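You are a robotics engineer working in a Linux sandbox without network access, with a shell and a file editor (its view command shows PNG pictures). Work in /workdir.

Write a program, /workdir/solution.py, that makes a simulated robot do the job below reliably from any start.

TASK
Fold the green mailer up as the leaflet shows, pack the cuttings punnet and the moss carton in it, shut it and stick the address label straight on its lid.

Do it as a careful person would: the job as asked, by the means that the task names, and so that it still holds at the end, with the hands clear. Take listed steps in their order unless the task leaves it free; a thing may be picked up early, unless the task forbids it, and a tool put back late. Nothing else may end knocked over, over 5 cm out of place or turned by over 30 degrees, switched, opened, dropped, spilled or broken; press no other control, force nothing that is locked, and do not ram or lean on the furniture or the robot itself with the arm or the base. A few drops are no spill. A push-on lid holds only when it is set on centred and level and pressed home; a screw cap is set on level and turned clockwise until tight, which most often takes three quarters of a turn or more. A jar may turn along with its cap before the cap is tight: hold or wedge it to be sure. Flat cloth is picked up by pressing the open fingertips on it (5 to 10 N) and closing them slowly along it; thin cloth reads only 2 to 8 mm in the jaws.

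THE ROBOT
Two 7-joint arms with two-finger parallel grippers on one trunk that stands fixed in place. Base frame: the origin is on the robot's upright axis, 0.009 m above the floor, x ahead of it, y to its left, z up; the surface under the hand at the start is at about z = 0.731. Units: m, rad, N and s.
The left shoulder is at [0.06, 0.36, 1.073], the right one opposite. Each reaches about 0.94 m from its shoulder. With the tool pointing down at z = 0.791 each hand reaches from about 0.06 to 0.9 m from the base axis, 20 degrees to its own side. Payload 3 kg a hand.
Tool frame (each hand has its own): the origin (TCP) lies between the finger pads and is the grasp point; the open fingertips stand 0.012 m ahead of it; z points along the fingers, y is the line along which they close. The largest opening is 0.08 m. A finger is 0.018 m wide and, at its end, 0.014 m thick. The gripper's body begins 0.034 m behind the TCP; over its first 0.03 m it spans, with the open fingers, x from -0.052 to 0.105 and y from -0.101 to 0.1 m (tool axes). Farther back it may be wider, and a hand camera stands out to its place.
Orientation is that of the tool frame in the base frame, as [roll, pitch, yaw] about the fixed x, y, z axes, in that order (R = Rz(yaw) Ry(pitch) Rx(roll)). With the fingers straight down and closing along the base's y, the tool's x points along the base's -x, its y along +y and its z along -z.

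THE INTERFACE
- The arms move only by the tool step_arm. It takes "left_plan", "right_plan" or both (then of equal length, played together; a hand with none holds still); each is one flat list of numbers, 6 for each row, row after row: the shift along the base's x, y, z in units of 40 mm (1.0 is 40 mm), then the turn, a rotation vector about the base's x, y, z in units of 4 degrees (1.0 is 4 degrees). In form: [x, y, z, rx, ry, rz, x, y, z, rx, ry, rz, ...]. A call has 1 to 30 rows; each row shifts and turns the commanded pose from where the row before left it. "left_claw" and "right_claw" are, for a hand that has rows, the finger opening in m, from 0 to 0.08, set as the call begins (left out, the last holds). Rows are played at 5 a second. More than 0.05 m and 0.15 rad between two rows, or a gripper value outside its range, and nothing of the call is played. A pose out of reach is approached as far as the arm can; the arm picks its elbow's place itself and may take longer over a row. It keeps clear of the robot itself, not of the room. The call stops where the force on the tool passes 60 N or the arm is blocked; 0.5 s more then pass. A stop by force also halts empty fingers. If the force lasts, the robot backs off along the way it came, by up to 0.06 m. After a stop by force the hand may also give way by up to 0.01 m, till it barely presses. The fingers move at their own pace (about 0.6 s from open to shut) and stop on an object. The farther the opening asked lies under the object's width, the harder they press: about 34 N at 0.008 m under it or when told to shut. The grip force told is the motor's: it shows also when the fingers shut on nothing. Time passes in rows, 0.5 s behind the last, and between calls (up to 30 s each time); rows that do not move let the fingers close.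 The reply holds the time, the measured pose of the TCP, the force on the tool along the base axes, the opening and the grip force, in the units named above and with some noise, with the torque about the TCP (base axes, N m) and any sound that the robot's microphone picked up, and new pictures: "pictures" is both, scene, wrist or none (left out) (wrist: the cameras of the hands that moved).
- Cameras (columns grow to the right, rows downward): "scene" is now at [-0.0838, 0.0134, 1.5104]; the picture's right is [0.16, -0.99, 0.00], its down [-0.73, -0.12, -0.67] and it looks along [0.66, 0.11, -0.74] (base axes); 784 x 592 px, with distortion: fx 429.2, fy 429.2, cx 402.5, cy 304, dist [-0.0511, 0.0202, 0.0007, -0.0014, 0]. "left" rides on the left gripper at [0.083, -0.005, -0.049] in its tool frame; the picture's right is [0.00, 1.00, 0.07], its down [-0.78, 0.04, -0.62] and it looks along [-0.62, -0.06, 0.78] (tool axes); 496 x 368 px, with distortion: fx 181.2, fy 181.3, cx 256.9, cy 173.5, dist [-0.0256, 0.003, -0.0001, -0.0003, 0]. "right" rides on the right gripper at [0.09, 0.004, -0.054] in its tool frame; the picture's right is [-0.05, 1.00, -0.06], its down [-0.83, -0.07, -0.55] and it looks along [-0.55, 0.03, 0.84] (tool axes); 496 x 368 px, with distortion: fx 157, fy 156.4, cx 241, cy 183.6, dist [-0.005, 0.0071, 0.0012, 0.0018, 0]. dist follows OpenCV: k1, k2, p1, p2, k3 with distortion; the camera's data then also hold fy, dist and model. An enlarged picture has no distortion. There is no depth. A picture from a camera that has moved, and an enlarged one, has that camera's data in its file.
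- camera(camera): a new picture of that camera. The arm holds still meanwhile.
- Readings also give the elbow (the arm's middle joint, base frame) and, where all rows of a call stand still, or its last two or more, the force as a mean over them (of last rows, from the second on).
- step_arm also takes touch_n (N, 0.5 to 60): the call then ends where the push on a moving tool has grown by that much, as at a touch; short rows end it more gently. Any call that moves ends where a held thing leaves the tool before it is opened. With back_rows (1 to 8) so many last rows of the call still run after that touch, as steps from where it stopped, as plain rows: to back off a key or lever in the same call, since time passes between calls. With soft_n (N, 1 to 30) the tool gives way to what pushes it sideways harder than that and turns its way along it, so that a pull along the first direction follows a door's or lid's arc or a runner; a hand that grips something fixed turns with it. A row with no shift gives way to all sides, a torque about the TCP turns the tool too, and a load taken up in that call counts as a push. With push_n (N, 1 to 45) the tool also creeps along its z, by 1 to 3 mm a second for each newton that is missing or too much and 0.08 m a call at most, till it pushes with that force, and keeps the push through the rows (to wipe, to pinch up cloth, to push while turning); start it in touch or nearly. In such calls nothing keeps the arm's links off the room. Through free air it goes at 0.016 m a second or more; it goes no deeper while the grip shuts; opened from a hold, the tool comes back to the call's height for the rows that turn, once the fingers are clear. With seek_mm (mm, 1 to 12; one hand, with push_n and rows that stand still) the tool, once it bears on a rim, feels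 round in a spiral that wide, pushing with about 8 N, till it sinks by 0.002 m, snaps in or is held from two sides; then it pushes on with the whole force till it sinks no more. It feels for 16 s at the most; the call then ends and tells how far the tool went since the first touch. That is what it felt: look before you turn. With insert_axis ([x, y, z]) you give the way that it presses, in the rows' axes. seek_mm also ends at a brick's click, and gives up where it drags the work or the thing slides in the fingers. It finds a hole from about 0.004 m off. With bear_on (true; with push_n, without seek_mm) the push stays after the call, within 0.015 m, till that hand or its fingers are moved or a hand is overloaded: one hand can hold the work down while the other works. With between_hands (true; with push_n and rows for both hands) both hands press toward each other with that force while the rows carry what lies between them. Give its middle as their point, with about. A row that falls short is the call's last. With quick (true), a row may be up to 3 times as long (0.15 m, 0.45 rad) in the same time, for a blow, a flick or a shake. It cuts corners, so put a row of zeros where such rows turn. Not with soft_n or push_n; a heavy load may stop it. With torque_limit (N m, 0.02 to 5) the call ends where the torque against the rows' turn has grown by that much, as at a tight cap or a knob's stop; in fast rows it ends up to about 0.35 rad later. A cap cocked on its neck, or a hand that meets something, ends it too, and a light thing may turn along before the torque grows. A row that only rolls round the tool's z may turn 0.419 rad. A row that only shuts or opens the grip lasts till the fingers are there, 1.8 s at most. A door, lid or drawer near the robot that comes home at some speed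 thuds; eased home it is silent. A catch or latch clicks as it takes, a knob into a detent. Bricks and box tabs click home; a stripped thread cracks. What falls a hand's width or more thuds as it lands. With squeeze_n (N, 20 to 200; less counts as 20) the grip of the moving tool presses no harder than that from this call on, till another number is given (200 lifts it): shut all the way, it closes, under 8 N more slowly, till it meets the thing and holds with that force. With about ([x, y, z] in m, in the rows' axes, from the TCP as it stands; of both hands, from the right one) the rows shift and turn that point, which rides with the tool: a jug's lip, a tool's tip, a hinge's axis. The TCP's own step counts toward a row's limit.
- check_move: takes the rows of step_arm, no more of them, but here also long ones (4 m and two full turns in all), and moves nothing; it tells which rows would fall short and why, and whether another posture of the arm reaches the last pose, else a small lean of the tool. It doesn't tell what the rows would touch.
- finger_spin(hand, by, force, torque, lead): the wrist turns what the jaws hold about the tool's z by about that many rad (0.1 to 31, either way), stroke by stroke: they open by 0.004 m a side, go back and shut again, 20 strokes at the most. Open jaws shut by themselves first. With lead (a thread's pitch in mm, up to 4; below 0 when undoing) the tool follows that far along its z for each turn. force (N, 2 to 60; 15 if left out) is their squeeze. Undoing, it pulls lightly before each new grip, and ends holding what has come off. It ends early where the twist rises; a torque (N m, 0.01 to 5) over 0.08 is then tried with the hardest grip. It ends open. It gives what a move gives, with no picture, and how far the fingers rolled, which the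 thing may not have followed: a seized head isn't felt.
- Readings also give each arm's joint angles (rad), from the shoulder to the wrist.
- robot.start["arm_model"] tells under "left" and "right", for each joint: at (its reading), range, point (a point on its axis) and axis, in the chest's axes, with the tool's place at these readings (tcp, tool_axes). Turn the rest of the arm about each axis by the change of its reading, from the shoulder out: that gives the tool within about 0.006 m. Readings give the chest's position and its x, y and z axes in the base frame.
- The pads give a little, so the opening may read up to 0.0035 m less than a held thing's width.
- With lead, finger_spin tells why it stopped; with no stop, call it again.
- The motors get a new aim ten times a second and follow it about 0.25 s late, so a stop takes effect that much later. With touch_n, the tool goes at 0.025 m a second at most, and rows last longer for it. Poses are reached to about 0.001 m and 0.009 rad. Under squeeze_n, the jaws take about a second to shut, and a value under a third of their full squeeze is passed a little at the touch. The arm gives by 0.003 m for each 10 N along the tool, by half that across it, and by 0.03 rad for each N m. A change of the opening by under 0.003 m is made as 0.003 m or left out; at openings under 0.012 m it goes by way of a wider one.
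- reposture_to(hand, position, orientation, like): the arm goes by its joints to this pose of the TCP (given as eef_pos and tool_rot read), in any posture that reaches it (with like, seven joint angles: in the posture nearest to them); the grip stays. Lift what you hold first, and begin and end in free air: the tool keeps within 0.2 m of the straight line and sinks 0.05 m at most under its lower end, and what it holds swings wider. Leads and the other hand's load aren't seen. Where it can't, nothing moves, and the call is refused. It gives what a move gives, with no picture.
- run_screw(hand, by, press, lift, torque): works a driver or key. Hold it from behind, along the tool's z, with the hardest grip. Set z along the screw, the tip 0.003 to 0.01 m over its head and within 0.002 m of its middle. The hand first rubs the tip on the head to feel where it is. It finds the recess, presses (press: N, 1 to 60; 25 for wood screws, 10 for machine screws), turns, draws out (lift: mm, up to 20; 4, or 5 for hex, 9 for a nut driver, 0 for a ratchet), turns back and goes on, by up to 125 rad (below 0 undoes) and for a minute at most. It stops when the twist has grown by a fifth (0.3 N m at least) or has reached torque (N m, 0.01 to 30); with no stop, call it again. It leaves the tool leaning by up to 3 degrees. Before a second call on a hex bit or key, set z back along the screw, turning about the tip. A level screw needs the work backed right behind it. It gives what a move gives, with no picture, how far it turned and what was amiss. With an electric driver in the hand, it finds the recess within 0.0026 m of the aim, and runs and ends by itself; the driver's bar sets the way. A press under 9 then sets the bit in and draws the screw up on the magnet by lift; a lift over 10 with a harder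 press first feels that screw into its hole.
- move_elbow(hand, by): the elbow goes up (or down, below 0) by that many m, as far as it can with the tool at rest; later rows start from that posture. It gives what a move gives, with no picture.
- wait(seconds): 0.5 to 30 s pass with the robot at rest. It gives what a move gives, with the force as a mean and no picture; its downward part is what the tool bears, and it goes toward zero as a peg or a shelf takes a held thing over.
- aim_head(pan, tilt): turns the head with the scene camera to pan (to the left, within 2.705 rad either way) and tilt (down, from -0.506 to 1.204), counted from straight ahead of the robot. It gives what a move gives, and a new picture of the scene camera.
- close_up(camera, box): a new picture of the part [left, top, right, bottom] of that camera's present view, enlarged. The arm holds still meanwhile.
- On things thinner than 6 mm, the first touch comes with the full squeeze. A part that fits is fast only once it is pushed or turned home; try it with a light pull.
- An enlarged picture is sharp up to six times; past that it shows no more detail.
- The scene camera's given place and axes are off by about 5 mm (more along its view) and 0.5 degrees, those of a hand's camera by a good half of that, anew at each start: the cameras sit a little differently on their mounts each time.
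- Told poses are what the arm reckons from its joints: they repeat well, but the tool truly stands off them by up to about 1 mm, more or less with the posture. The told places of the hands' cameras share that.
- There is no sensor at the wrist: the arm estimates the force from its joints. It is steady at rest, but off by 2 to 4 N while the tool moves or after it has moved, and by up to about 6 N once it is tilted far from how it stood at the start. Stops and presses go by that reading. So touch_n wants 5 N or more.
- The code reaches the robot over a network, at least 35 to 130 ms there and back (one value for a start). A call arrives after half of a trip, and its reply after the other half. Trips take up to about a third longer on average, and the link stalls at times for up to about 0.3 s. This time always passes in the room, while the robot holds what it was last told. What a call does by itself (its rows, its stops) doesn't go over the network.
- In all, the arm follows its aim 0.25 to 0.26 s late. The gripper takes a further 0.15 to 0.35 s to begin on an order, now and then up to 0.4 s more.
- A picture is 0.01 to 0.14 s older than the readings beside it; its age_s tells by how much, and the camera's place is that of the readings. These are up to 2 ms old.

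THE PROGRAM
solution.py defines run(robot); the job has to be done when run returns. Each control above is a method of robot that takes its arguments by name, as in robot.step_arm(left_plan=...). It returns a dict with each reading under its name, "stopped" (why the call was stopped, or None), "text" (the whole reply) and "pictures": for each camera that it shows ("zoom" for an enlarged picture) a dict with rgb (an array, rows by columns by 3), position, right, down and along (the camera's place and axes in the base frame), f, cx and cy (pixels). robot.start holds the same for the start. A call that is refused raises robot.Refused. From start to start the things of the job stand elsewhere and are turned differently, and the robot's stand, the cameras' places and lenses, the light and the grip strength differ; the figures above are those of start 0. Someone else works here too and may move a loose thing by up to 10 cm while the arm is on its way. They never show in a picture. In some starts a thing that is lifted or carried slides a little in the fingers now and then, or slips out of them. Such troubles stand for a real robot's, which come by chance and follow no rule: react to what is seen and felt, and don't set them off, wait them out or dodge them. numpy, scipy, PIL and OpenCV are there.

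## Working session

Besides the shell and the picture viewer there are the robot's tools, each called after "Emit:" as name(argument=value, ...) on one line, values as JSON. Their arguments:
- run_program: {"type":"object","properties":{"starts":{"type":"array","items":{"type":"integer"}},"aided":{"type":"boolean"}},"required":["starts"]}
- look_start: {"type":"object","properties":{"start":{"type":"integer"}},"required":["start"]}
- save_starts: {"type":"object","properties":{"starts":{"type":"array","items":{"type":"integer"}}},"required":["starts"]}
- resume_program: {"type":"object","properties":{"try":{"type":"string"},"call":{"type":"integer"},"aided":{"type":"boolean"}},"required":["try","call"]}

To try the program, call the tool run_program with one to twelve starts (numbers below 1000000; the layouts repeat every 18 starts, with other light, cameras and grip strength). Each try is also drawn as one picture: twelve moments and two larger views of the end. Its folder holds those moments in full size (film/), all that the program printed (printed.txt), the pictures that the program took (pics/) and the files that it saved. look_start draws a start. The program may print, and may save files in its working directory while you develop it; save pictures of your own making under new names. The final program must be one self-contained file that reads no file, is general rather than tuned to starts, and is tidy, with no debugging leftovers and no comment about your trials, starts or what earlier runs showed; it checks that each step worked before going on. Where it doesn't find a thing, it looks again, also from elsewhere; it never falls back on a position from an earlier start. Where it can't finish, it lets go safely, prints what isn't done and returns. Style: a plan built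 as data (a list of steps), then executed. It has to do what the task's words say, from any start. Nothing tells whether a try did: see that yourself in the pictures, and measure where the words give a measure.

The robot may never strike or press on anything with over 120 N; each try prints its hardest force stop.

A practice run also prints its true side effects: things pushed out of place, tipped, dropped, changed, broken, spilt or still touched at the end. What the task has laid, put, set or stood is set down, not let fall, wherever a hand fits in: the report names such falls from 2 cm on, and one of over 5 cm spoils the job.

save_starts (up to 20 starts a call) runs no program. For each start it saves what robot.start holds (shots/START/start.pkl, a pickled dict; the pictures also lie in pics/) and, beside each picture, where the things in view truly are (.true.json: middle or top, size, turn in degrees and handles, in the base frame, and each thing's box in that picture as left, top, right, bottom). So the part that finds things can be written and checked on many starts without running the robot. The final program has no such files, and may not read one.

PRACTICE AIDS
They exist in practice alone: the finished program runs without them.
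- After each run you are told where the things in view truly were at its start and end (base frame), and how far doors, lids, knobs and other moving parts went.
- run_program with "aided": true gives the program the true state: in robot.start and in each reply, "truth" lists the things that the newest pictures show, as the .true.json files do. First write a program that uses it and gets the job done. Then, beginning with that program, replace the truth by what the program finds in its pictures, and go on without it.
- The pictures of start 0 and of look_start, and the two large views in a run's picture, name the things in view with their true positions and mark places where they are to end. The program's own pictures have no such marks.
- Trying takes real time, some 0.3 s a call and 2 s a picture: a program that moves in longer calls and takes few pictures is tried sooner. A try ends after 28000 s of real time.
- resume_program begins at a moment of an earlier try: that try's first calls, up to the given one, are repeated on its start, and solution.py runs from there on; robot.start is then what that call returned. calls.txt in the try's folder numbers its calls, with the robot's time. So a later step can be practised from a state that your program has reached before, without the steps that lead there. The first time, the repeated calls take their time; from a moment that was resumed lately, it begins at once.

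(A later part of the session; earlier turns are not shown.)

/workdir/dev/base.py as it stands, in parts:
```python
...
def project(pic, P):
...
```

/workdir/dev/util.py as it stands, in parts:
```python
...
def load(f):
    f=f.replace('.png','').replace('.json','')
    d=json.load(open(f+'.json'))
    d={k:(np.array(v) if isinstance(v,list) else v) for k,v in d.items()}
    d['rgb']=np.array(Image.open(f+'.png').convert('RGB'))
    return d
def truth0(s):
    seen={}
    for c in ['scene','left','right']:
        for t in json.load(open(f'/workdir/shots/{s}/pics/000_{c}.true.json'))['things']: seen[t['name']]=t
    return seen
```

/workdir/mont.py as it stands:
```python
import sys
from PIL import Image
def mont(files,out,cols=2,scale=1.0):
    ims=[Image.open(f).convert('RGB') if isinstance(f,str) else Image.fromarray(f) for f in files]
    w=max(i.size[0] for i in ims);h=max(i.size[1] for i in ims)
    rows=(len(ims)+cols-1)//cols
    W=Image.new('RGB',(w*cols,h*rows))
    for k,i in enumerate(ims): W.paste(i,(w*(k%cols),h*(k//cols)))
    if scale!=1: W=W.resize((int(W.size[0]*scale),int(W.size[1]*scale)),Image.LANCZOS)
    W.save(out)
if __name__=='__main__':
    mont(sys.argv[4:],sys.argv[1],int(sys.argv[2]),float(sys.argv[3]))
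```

Emit:
run_program(starts=[1,19], aided=true)

```text
start 1: the program ran to its end; ended at 82 s after 57 calls; force stops 0; side effects: none; picture: runs/014_start1/film.png
truly, at the start (base frame, m): green mailer middle [0.487, 0.145, 0.736], turned -99.0 degrees; cuttings punnet middle [0.497, -0.423, 0.746], turned -39.0 degrees; green mailer inside top [0.491, 0.144, 0.738], turned -99.0 degrees; moss carton middle [0.371, -0.183, 0.743], turned 68.0 degrees; address label middle [0.491, -0.254, 0.81], turned -81.0 degrees; label feeder middle [0.536, -0.247, 0.772], turned -81.0 degrees; mailer leaflet middle [0.689, -0.357, 0.876], turned -103.0 degrees; light switch rocker middle [0.873, 0.11, 1.188], turned to 7.0 degrees (shut -7.0, open 7.0); green mailer right inner wall middle [0.457, -0.042, 0.736], turned to -0.0 degrees (shut 90.0, open 0.0); green mailer back wall middle [0.57, 0.131, 0.736], turned to -0.0 degrees (shut 90.0, open 0.0); green mailer left back ear middle [0.585, 0.238, 0.736], turned to 0.0 degrees (shut 90.0, open 0.0); green mailer lid middle [0.65, 0.118, 0.736], turned to -0.0 degrees (shut 90.0, open 0.0); green mailer left lid wing middle [0.666, 0.217, 0.736], turned to 0.0 degrees (shut 90.0, open 0.0); green mailer right wall top middle [0.463, -0.008, 0.736], turned to -0.0 degrees (shut 90.0, open 0.0); clear pane middle [0.295, -0.527, 0.793], turned -138.0 degrees; green mailer left outer wall middle [0.507, 0.263, 0.736], turned to -0.0 degrees (shut 90.0, open 0.0)
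truly, at the end (base frame, m): green mailer middle [0.487, 0.145, 0.736], turned -99.0 degrees; cuttings punnet middle [0.497, -0.423, 0.746], turned -39.0 degrees; green mailer inside top [0.491, 0.144, 0.738], turned -99.0 degrees; moss carton middle [0.371, -0.183, 0.743], turned 68.0 degrees; address label middle [0.491, -0.254, 0.81], turned -81.0 degrees; green mailer right inner wall middle [0.457, -0.042, 0.736], turned to -0.0 degrees (shut 90.0, open 0.0); green mailer right wall top middle [0.463, -0.008, 0.736], turned to -0.0 degrees (shut 90.0, open 0.0); green mailer right outer wall middle [0.468, 0.026, 0.736], turned to -0.0 degrees (shut 90.0, open 0.0); green mailer right back ear middle [0.551, 0.025, 0.736], turned to 0.0 degrees (shut 90.0, open 0.0); green mailer left front ear middle [0.424, 0.264, 0.736], turned to -0.0 degrees (shut 90.0, open 0.0); green mailer right front ear middle [0.39, 0.052, 0.736], turned to -0.0 degrees (shut 90.0, open 0.0); label feeder middle [0.536, -0.247, 0.772], turned -81.0 degrees; green mailer left outer wall middle [0.507, 0.263, 0.736], turned to -0.0 degrees (shut 90.0, open 0.0); green mailer right lid wing middle [0.634, 0.019, 0.736], turned to 0.0 degrees (shut 90.0, open 0.0); green mailer front wall middle [0.406, 0.158, 0.736], turned to -0.0 degrees (shut 90.0, open 0.0); green mailer left wall top middle [0.512, 0.297, 0.736], turned to -0.0 degrees (shut 90.0, open 0.0)
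truly, parts that move: light switch rocker turns from -7 (shut) to 7 (open) degrees: 7 at the start, 7 to 7 on the way, 7 at the end; green mailer right inner wall turns from 90 (shut) to 0 (open) degrees: -0 at the start, -0 to -0 on the way, -0 at the end; green mailer back wall turns from 90 (shut) to 0 (open) degrees: -0 at the start, -0 to -0 on the way, -0 at the end; green mailer left back ear turns from 90 (shut) to 0 (open) degrees: 0 at the start, 0 to 0 on the way, 0 at the end; green mailer lid turns from 90 (shut) to 0 (open) degrees: -0 at the start, -0 to -0 on the way, -0 at the end; green mailer left lid wing turns from 90 (shut) to 0 (open) degrees: 0 at the start, 0 to 0 on the way, 0 at the end; green mailer right wall top turns from 90 (shut) to 0 (open) degrees: -0 at the start, -0 to -0 on the way, -0 at the end; green mailer left outer wall turns from 90 (shut) to 0 (open) degrees: -0 at the start, -0 to -0 on the way, -0 at the end
14 0.9419] err [-21.    3.7 155.6] [0.2 1.5 0.4] F [-0.3  1.   1.2] open 0.0 26.3
[[2.754, 0.707, -1.792, 2.923, 1.761, 0.225, -0.813]]
70 [-0.5  1.2] T ([0.487, 0.145, 0.736], -99.0, 0) 
  t=55.4 left [0.3892 0.2012 1.002 ] err [-21.1   3.5 155.7] [0.1 1.5 0.5] F [0.4 0.5 1.4] open 0.0 25.9
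  t=55.4 right [ 0.4937 -0.0636  0.9124] err [-14.4 -78.7 155.5] [ -4.5   0.3 -32.8] F [-0.2 -1.4  1.7] open 0.0699 0.1
[[2.854, 1.059, -1.984, 2.983, 1.388, 0.557, -0.487], [0.241, 0.237, 0.312, 2.197, 0.175, 0.862, -1.976]]
  t=57.9 right [ 0.4942 -0.0636  0.8977] err [-13.9 -78.7 155.8] [ -4.5   0.3 -32.8] F [ 1.4 -1.3 -0.1] open 0.0699 0.1
[[0.243, 0.267, 0.311, 2.201, 0.168, 0.829, -1.976]]
  t=60.0 left [0.4491 0.222  0.9526] err [-21.1   3.5 155.8] [0.5 1.3 0.2] F [-0.4 -1.3  0.2] open 0.0 26.3
[[2.182, 0.726, -1.826, 2.571, 0.852, 1.021, -0.436]]
  t=61.6 left [0.4282 0.2255 0.9534] err [-20.7   3.6 155.7] [0.4 1.2 0.2] F [ 0.2 -1.2 -0.2] open 0.0 26.1
[[2.272, 0.77, -1.888, 2.635, 0.871, 1.038, -0.443]]
80 [ 0.4 -0.2] T ([0.487, 0.145, 0.736], -99.0, 0) 
  t=63.5 left [0.449  0.222  0.9526] err [-21.2   3.5 155.8] [0.4 1.2 0.2] F [-1.3 -1.3  0.3] open 0.0 25.6
[[2.19, 0.716, -1.833, 2.574, 0.843, 1.011, -0.429]]
 T ([0.487, 0.145, 0.736], -99.0, 0) 
  t=65.7 left [0.4194 0.2268 0.952 ] err [-21.2   3.6 156.5] [0.4 1.2 0.2] F [-0.2 -1.6  0.3] open 0.0 26.1
[[2.311, 0.773, -1.911, 2.662, 0.873, 1.033, -0.44]]
70 [0.1 0.3] T ([0.487, 0.145, 0.736], -99.0, 0) 
  t=68.1 left [0.4493 0.2223 0.9525] err [-20.9   3.8 155.7] [0.4 1.2 0.2] F [-0.9 -0.5  0.2] open 0.0 26.2
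[[2.187, 0.717, -1.829, 2.574, 0.845, 1.012, -0.431]]
 T ([0.487, 0.145, 0.736], -99.0, 0) 
  t=70.8 left [0.408  0.229  0.9454] err [-21.1   4.  155.9] [0.4 1.2 0.2] F [ 0.2 -0.9  0.5] open 0.0 26.1
[[2.344, 0.791, -1.918, 2.7, 0.895, 1.026, -0.449]]
55 [0.3 0.5] T ([0.487, 0.145, 0.736], -99.0, 0) 
  t=73.8 left [0.449  0.2221 0.9526] err [-21.2   3.6 155.8] [0.5 1.1 0.2] F [-0.8 -1.1  1.6] open 0.0 26.2
[[2.187, 0.723, -1.829, 2.574, 0.848, 1.016, -0.433]]
 T ([0.487, 0.145, 0.736], -99.0, 0) 
  t=77.6 left [0.3931 0.2316 0.9291] err [-21.6   4.3 155.6] [0.5 1.1 0.2] F [ 0.  -0.3 -0.6] open 0.0 26.6
[[2.375, 0.798, -1.897, 2.751, 0.941, 0.995, -0.461]]
30 [ 0.  -0.6] T ([0.487, 0.145, 0.736], -99.0, 0) 
  t=81.5 left [0.449  0.2223 0.9527] err [-21.2   3.8 155.9] [0.4 1.2 0.2] F [-1.4 -1.2  0.6] open 0.0 26.3
[[2.19, 0.716, -1.833, 2.574, 0.843, 1.011, -0.429]]
 T ([0.487, 0.145, 0.736], -99.0, 0)

start 19: the program ran to its end; ended at 17 s after 12 calls; force stops 0; side effects: none; picture: runs/014_start19/film.png
truly, at the start (base frame, m): green mailer middle [0.487, 0.145, 0.736], turned -99.0 degrees; cuttings punnet middle [0.498, -0.423, 0.746], turned -39.0 degrees; green mailer inside top [0.491, 0.144, 0.738], turned -99.0 degrees; moss carton middle [0.371, -0.183, 0.743], turned 68.0 degrees; address label middle [0.491, -0.254, 0.81], turned -81.0 degrees; mailer leaflet middle [0.69, -0.357, 0.876], turned -103.0 degrees; green mailer back wall middle [0.569, 0.131, 0.736], turned to -0.0 degrees (shut 90.0, open 0.0); green mailer left outer wall middle [0.507, 0.263, 0.736], turned to -0.0 degrees (shut 90.0, open 0.0); green mailer left back ear middle [0.585, 0.238, 0.736], turned to 0.0 degrees (shut 90.0, open 0.0); green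 mailer front wall middle [0.406, 0.158, 0.736], turned to -0.0 degrees (shut 90.0, open 0.0); green mailer left front ear middle [0.424, 0.264, 0.736], turned to -0.0 degrees (shut 90.0, open 0.0); green mailer left wall top middle [0.512, 0.298, 0.736], turned to -0.0 degrees (shut 90.0, open 0.0); label feeder middle [0.536, -0.247, 0.772], turned -81.0 degrees; green mailer right back ear middle [0.551, 0.026, 0.736], turned to 0.0 degrees (shut 90.0, open 0.0); green mailer right outer wall middle [0.468, 0.026, 0.736], turned to -0.0 degrees (shut 90.0, open 0.0); green mailer lid middle [0.65, 0.118, 0.736], turned to -0.0 degrees (shut 90.0, open 0.0)
truly, at the end (base frame, m): green mailer middle [0.487, 0.145, 0.736], turned -99.0 degrees; cuttings punnet middle [0.498, -0.423, 0.746], turned -39.0 degrees; green mailer inside top [0.491, 0.144, 0.738], turned -99.0 degrees; moss carton middle [0.371, -0.183, 0.743], turned 68.0 degrees; address label middle [0.491, -0.254, 0.81], turned -81.0 degrees; green mailer front wall middle [0.406, 0.158, 0.736], turned to -0.6 degrees (shut 90.0, open 0.0); green mailer left front ear middle [0.424, 0.264, 0.736], turned to 0.1 degrees (shut 90.0, open 0.0); green mailer left outer wall middle [0.507, 0.263, 0.736], turned to 0.0 degrees (shut 90.0, open 0.0); green mailer right front ear middle [0.39, 0.052, 0.736], turned to 0.0 degrees (shut 90.0, open 0.0); green mailer left wall top middle [0.512, 0.298, 0.736], turned to -0.0 degrees (shut 90.0, open 0.0); green mailer right back ear middle [0.551, 0.026, 0.736], turned to -0.0 degrees (shut 90.0, open 0.0); green mailer right lid wing middle [0.633, 0.02, 0.736], turned to -0.0 degrees (shut 90.0, open 0.0); green mailer left inner wall middle [0.518, 0.331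, 0.736], turned to -0.0 degrees (shut 90.0, open 0.0); green mailer right outer wall middle [0.468, 0.026, 0.737], turned to -0.0 degrees (shut 90.0, open 0.0); green mailer back wall middle [0.569, 0.131, 0.736], turned to 0.1 degrees (shut 90.0, open 0.0); green mailer left back ear middle [0.585, 0.238, 0.736], turned to 0.0 degrees (shut 90.0, open 0.0)
truly, parts that move: green mailer back wall turns from 90 (shut) to 0 (open) degrees: -0 at the start, -0 to 0.1 on the way, 0.1 at the end; green mailer left outer wall turns from 90 (shut) to 0 (open) degrees: -0 at the start, -0 to -0 on the way, 0 at the end; green mailer left back ear turns from 90 (shut) to 0 (open) degrees: 0 at the start, 0 to 0 on the way, 0 at the end; green mailer front wall turns from 90 (shut) to 0 (open) degrees: -0 at the start, -0.6 to -0 on the way, -0.6 at the end; green mailer left front ear turns from 90 (shut) to 0 (open) degrees: -0 at the start, -0 to 0.1 on the way, 0.1 at the end; green mailer left wall top turns from 90 (shut) to 0 (open) degrees: -0 at the start, -0 to -0 on the way, -0 at the end; green mailer right back ear turns from 90 (shut) to 0 (open) degrees: 0 at the start, 0 to 0 on the way, -0 at the end; green mailer right outer wall turns from 90 (shut) to 0 (open) degrees: -0 at the start, -0 to -0 on the way, -0 at the end
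  t=4.4 right [0.5246 0.0448 0.9217] err [  4.9 -95.  162.8] [ -2.4   1.2 -30.1] F [  1.5 -11.3   2.6] open 0.0701 0.1
  TEXT ['right hand out of reach, approached as far as the arm can: row 19 (row 19: the arm would meet the other arm; short by 0.021 m and 0.122 rad)']
[[0.318, 0.461, 0.375, 1.864, 0.105, 0.951, -1.854]]
  t=6.8 right [0.5253 0.0457 0.9111] err [  5.6 -94.1 165.2] [ -2.8   1.4 -30. ] F [ 3.6 -8.3  1.4] open 0.0701 0.0
[[-0.086, 0.635, 0.838, 1.854, -0.257, 0.962, -1.621]]
  t=7.6 right [0.5253 0.0458 0.9111] err [  55.  -101.8  165.2] [ -2.8   1.4 -30. ] F [ 3.7 -8.3  1.6] open 0.0701 0.0
  TEXT ['right hand out of reach, approached as far as the arm can: row 1 (row 1: the arm would meet the other arm; short by 0.01 m and 0.0 rad)']
[[-0.086, 0.635, 0.838, 1.852, -0.257, 0.962, -1.621]]
  t=8.4 right [0.5242 0.0451 0.9314] err [  53.9 -102.5  162.5] [ -3.3   1.8 -30.2] F [ 4.7 -7.9 -3.9] open 0.0701 0.1
[[-0.098, 0.604, 0.857, 1.841, -0.23, 1.009, -1.625]]
 T ([0.487, 0.145, 0.736], -99.0, 0) 
  t=9.8 right [ 0.5731 -0.002   0.9216] err [  51.7 -101.1  164.7] [ -4.1   0.5 -30.1] F [-1.  -1.3  1.7] open 0.0701 0.1
[[-0.136, 0.639, 0.803, 1.778, -0.271, 1.047, -1.707]]
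  t=11.7 right [ 0.5734 -0.0014  0.9062] err [  52.  -100.5  164.3] [ -4.1   0.4 -30. ] F [-1.3 -0.7  2.1] open 0.0701 0.2
[[-0.122, 0.663, 0.787, 1.782, -0.286, 1.021, -1.702]]
  stopped: stopped in row 4 (left hand): the force on the tool changed by as much as was asked; the commanded p
-8 [-1.5  2.3] T ([0.487, 0.145, 0.736], -99.0, 0) 
 T ([0.487, 0.145, 0.736], -99.0, 0)
```

```bash
cd /workdir && cat dev/util.py && cat > dev/layouts.py <<'E'
import sys,pickle; sys.path[:0]=['/workdir','/workdir/dev']
import numpy as np,cv2
from base import project
from util import truth0
ims=[]
for s in range(18):
    d=pickle.load(open(f'shots/{s}/start.pkl','rb')); pic=d['pictures']['scene']; T=truth0(s)
    z=T['green mailer']['foot_top_z'][0]
    k=260
    X,Y=np.meshgrid(np.arange(1.1,0.2,-1/k),np.arange(0.8,-0.55,-1/k),indexing='ij')
    uv=project(pic,np.stack([X,Y,X*0+z],-1)).astype('f4')
    im=cv2.remap(np.ascontiguousarray(pic['rgb'][...,::-1]),uv[...,0],uv[...,1],cv2.INTER_LINEAR)
    P=lambda x,y:(int((0.8-y)*k),int((1.1-x)*k))
    cv2.circle(im,P(.06,-.36),int(.78*k),(255,255,0),1); cv2.circle(im,P(.06,.36),int(.78*k),(0,255,255),1)
    cv2.drawMarker(im,P(.5,0),(255,255,255),0,8)
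    cv2.putText(im,str(s),(3,16),0,.6,(255,255,255),2); ims.append(im)
ims+= [ims[0]*0]*2
cv2.imwrite('/tmp/m.png',np.vstack([np.hstack(ims[i:i+4]) for i in range(0,20,4)]))
E
python3 dev/layouts.py
```

```text
import sys, json, pickle, glob, numpy as np, cv2
sys.path.insert(0,'/workdir'); sys.path.insert(0,'/workdir/dev')
from PIL import Image
from mont import mont
def load(f):
    f=f.replace('.png','').replace('.json','')
    d=json.load(open(f+'.json'))
    d={k:(np.array(v) if isinstance(v,list) else v) for k,v in d.items()}
    d['rgb']=np.array(Image.open(f+'.png').convert('RGB'))
    return d
def truth0(s):
    seen={}
    for c in ['scene','left','right']:
        for t in json.load(open(f'/workdir/shots/{s}/pics/000_{c}.true.json'))['things']: seen[t['name']]=t
    return seen
```

View /tmp/m.png

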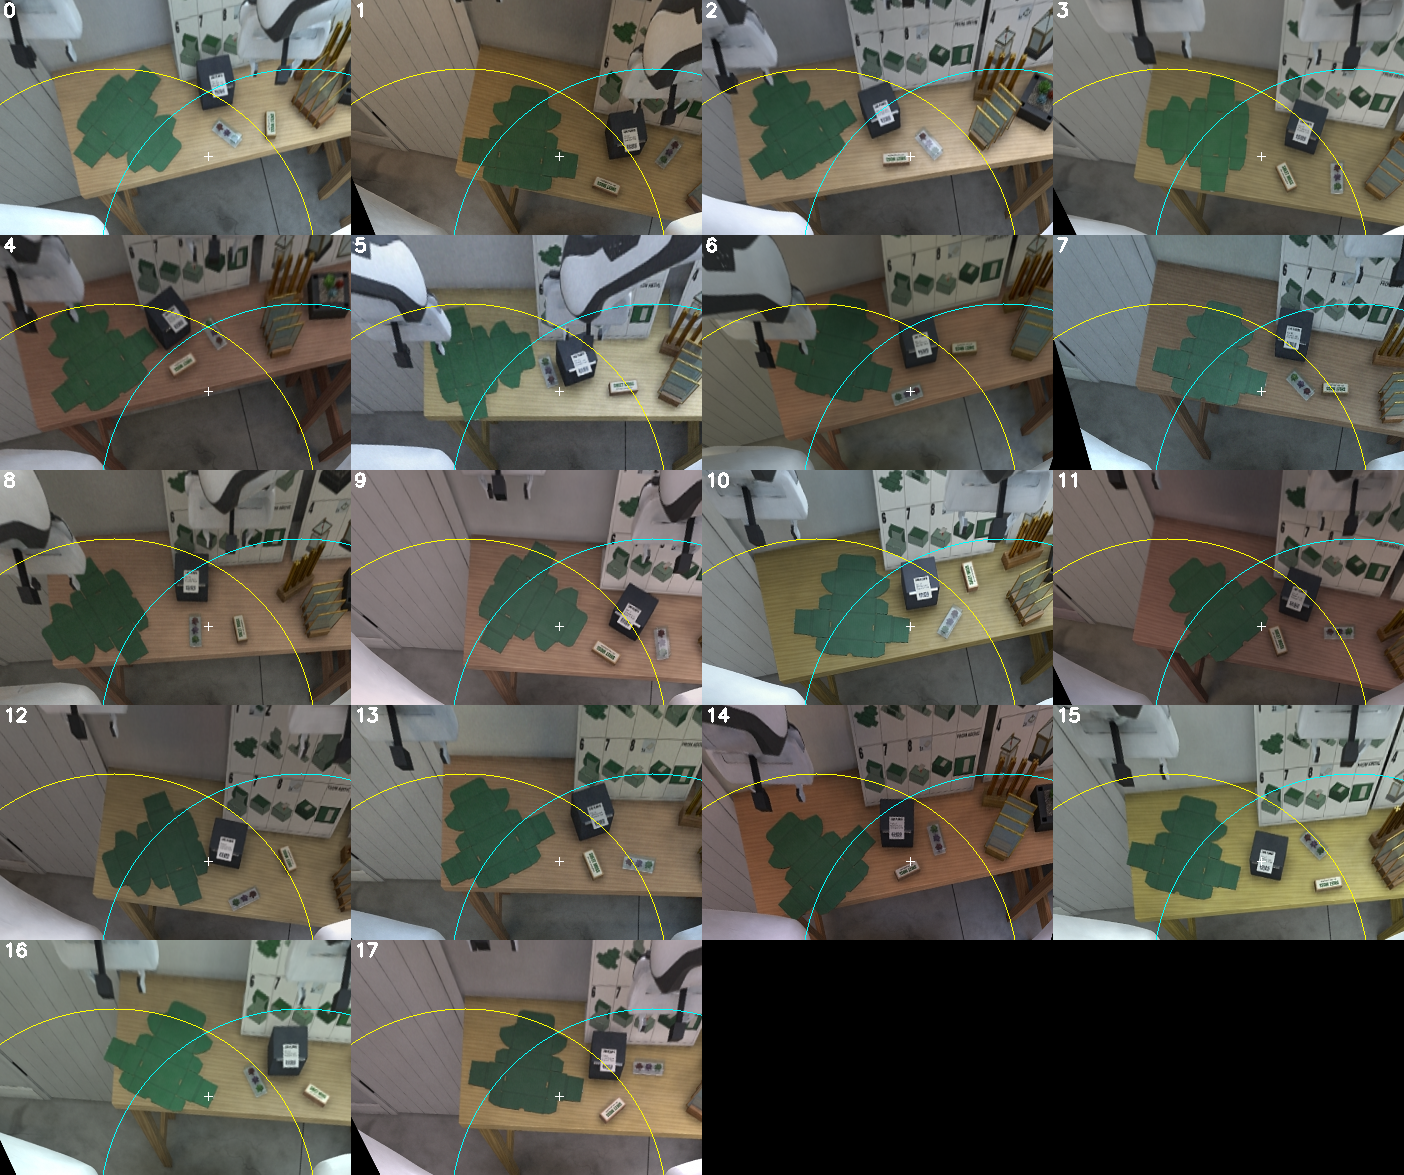

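```bash
cd /workdir
python3 - <<'E'
import pickle,numpy as np
d=pickle.load(open('shots/1/start.pkl','rb'))
print([k for k in d]); m=d['arm_model']; print(m.keys() if isinstance(m,dict) else m)
print(m['left']); print(m['right']['tcp'], m['right']['joints'][0] if 'joints' in m['right'] else '')
print({k:(v if k!='rgb' else v.shape) for k,v in d['pictures']['left'].items()})
print(d['left_eef_pos'],d['right_eef_pos'])
E
head -12 runs/014_start1/printed.txt | cut -c1-250; grep -h TEXT runs/014_start1/printed.txt | cut -c1-250
```

```text
['stopped', 'text', 'time_s', 'left_eef_pos', 'left_tool_rot', 'left_force', 'left_moment', 'left_opening', 'left_grasp_force', 'left_joint angles', 'left_elbow', 'right_eef_pos', 'right_tool_rot', 'right_force', 'right_moment', 'right_opening', 'right_grasp_force', 'right_joint angles', 'right_elbow', 'chest position', 'chest axes', 'head pan, tilt', 'pictures', 'arm_model']
dict_keys(['left', 'right'])
{'at': [0.21625, 0.08063, 0.12235, 1.9799, -0.011, 1.07896, 0.34383], 'range': [[-2.86234, 2.86234], [-1.72788, 1.72788], [-2.86234, 2.86234], [0.10472, 3.03687], [-2.86234, 2.86234], [-0.57596, 3.12414], [-3.64774, 2.07694]], 'point': [[0.06, 0.36, 0.0], [0.06, 0.36, 0.0], [0.0849, 0.3545, 0.315], [0.1624, 0.3272, 0.3084], [0.5184, 0.2009, 0.2008], [0.5184, 0.2009, 0.2008], [0.6015, 0.1712, 0.094]], 'axis': [[0.0, 0.0, -1.0], [0.2145, 0.9767, 0.0], [-0.0787, 0.0173, -0.9968], [0.3317, 0.9433, -0.0098], [-0.8312, 0.2972, 0.4699], [0.3366, 0.9416, -0.0001], [-0.0025, 0.001, 1.0]], 'slides': [False, False, False, False, False, False, False], 'tcp': [0.6018, 0.171, -0.006], 'tool_axes': [[-1.0, -0.0005, -0.0025], [-0.0005, 1.0, -0.001], [0.0025, -0.001, -1.0]]}
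[0.4453, -0.2637, -0.1024] 
{'position': array([0.5136, 0.1681, 1.1163]), 'right': array([-0.059 ,  0.9968, -0.0529]), 'down': array([0.8002, 0.0789, 0.5945]), 'along': array([ 0.5968, -0.0073, -0.8024]), 'f': 159.0, 'cx': 241.4, 'cy': 186.4, 'fy': 158.5, 'dist': array([0.0066, 0.0047, 0.0003, 0.0001, 0.    ]), 'model': 'radial', 'age_s': 0.025, 'rgb': (368, 496, 3)}
[0.6017, 0.1709, 1.0671] [0.4453, -0.2637, 0.9707]
  t=4.2 right [0.5058 0.0611 0.9124] err [-13.9 -78.7 153.5] [ -4.6   0.4 -32.6] F [ 0.7 -0.9  0. ] open 0.0699 0.0
  TEXT ['right hand out of reach, approached as far as the arm can: row 18 (row 18: the arm would meet the other arm; short by 0.005 m and 0.035 rad)']
[[0.412, 0.459, 0.321, 1.88, 0.103, 0.932, -1.763]]
  t=5.8 right [0.506  0.0611 0.9018] err [-13.7 -78.7 155.9] [ -4.5   0.3 -32.8] F [ 0.3 -1.9  1.9] open 0.0699 0.1
[[0.412, 0.475, 0.319, 1.885, 0.099, 0.908, -1.761]]
  t=7.4 right [0.4565 0.0693 0.9017] err [-13.8 -78.3 155.8] [ -4.5   0.3 -32.9] F [ 0.4 -0.9  1.1] open 0.0699 0.2
[[0.435, 0.396, 0.356, 2.019, 0.126, 0.84, -1.719]]
  t=8.2 right [0.4562 0.0693 0.924 ] err [-14.1 -78.3 155.1] [ -4.5   0.3 -32.9] F [ 0.7 -0.9  0.5] open 0.0699 0.0
[[0.426, 0.356, 0.365, 2.011, 0.136, 0.888, -1.717]]
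 T ([0.487, 0.145, 0.736], -99.0, 0) 
  t=9.6 right [0.5079 0.0199 0.9131] err [-13.5 -79.2 156.2] [ -4.5   0.4 -32.9] F [ 0.9 -1.2  1.1] open 0.0699 0.0
[[0.346, 0.393, 0.325, 1.979, 0.122, 0.908, -1.827]]
  TEXT ['right hand out of reach, approached as far as the arm can: row 18 (row 18: the arm would meet the other arm; short by 0.005 m and 0.035 rad)']
  TEXT ["left hand out of reach, approached as far as the arm can: row 8 (row 8: the arm would meet the robot's body; short by 0.011 m and 0.017 rad)"]
```

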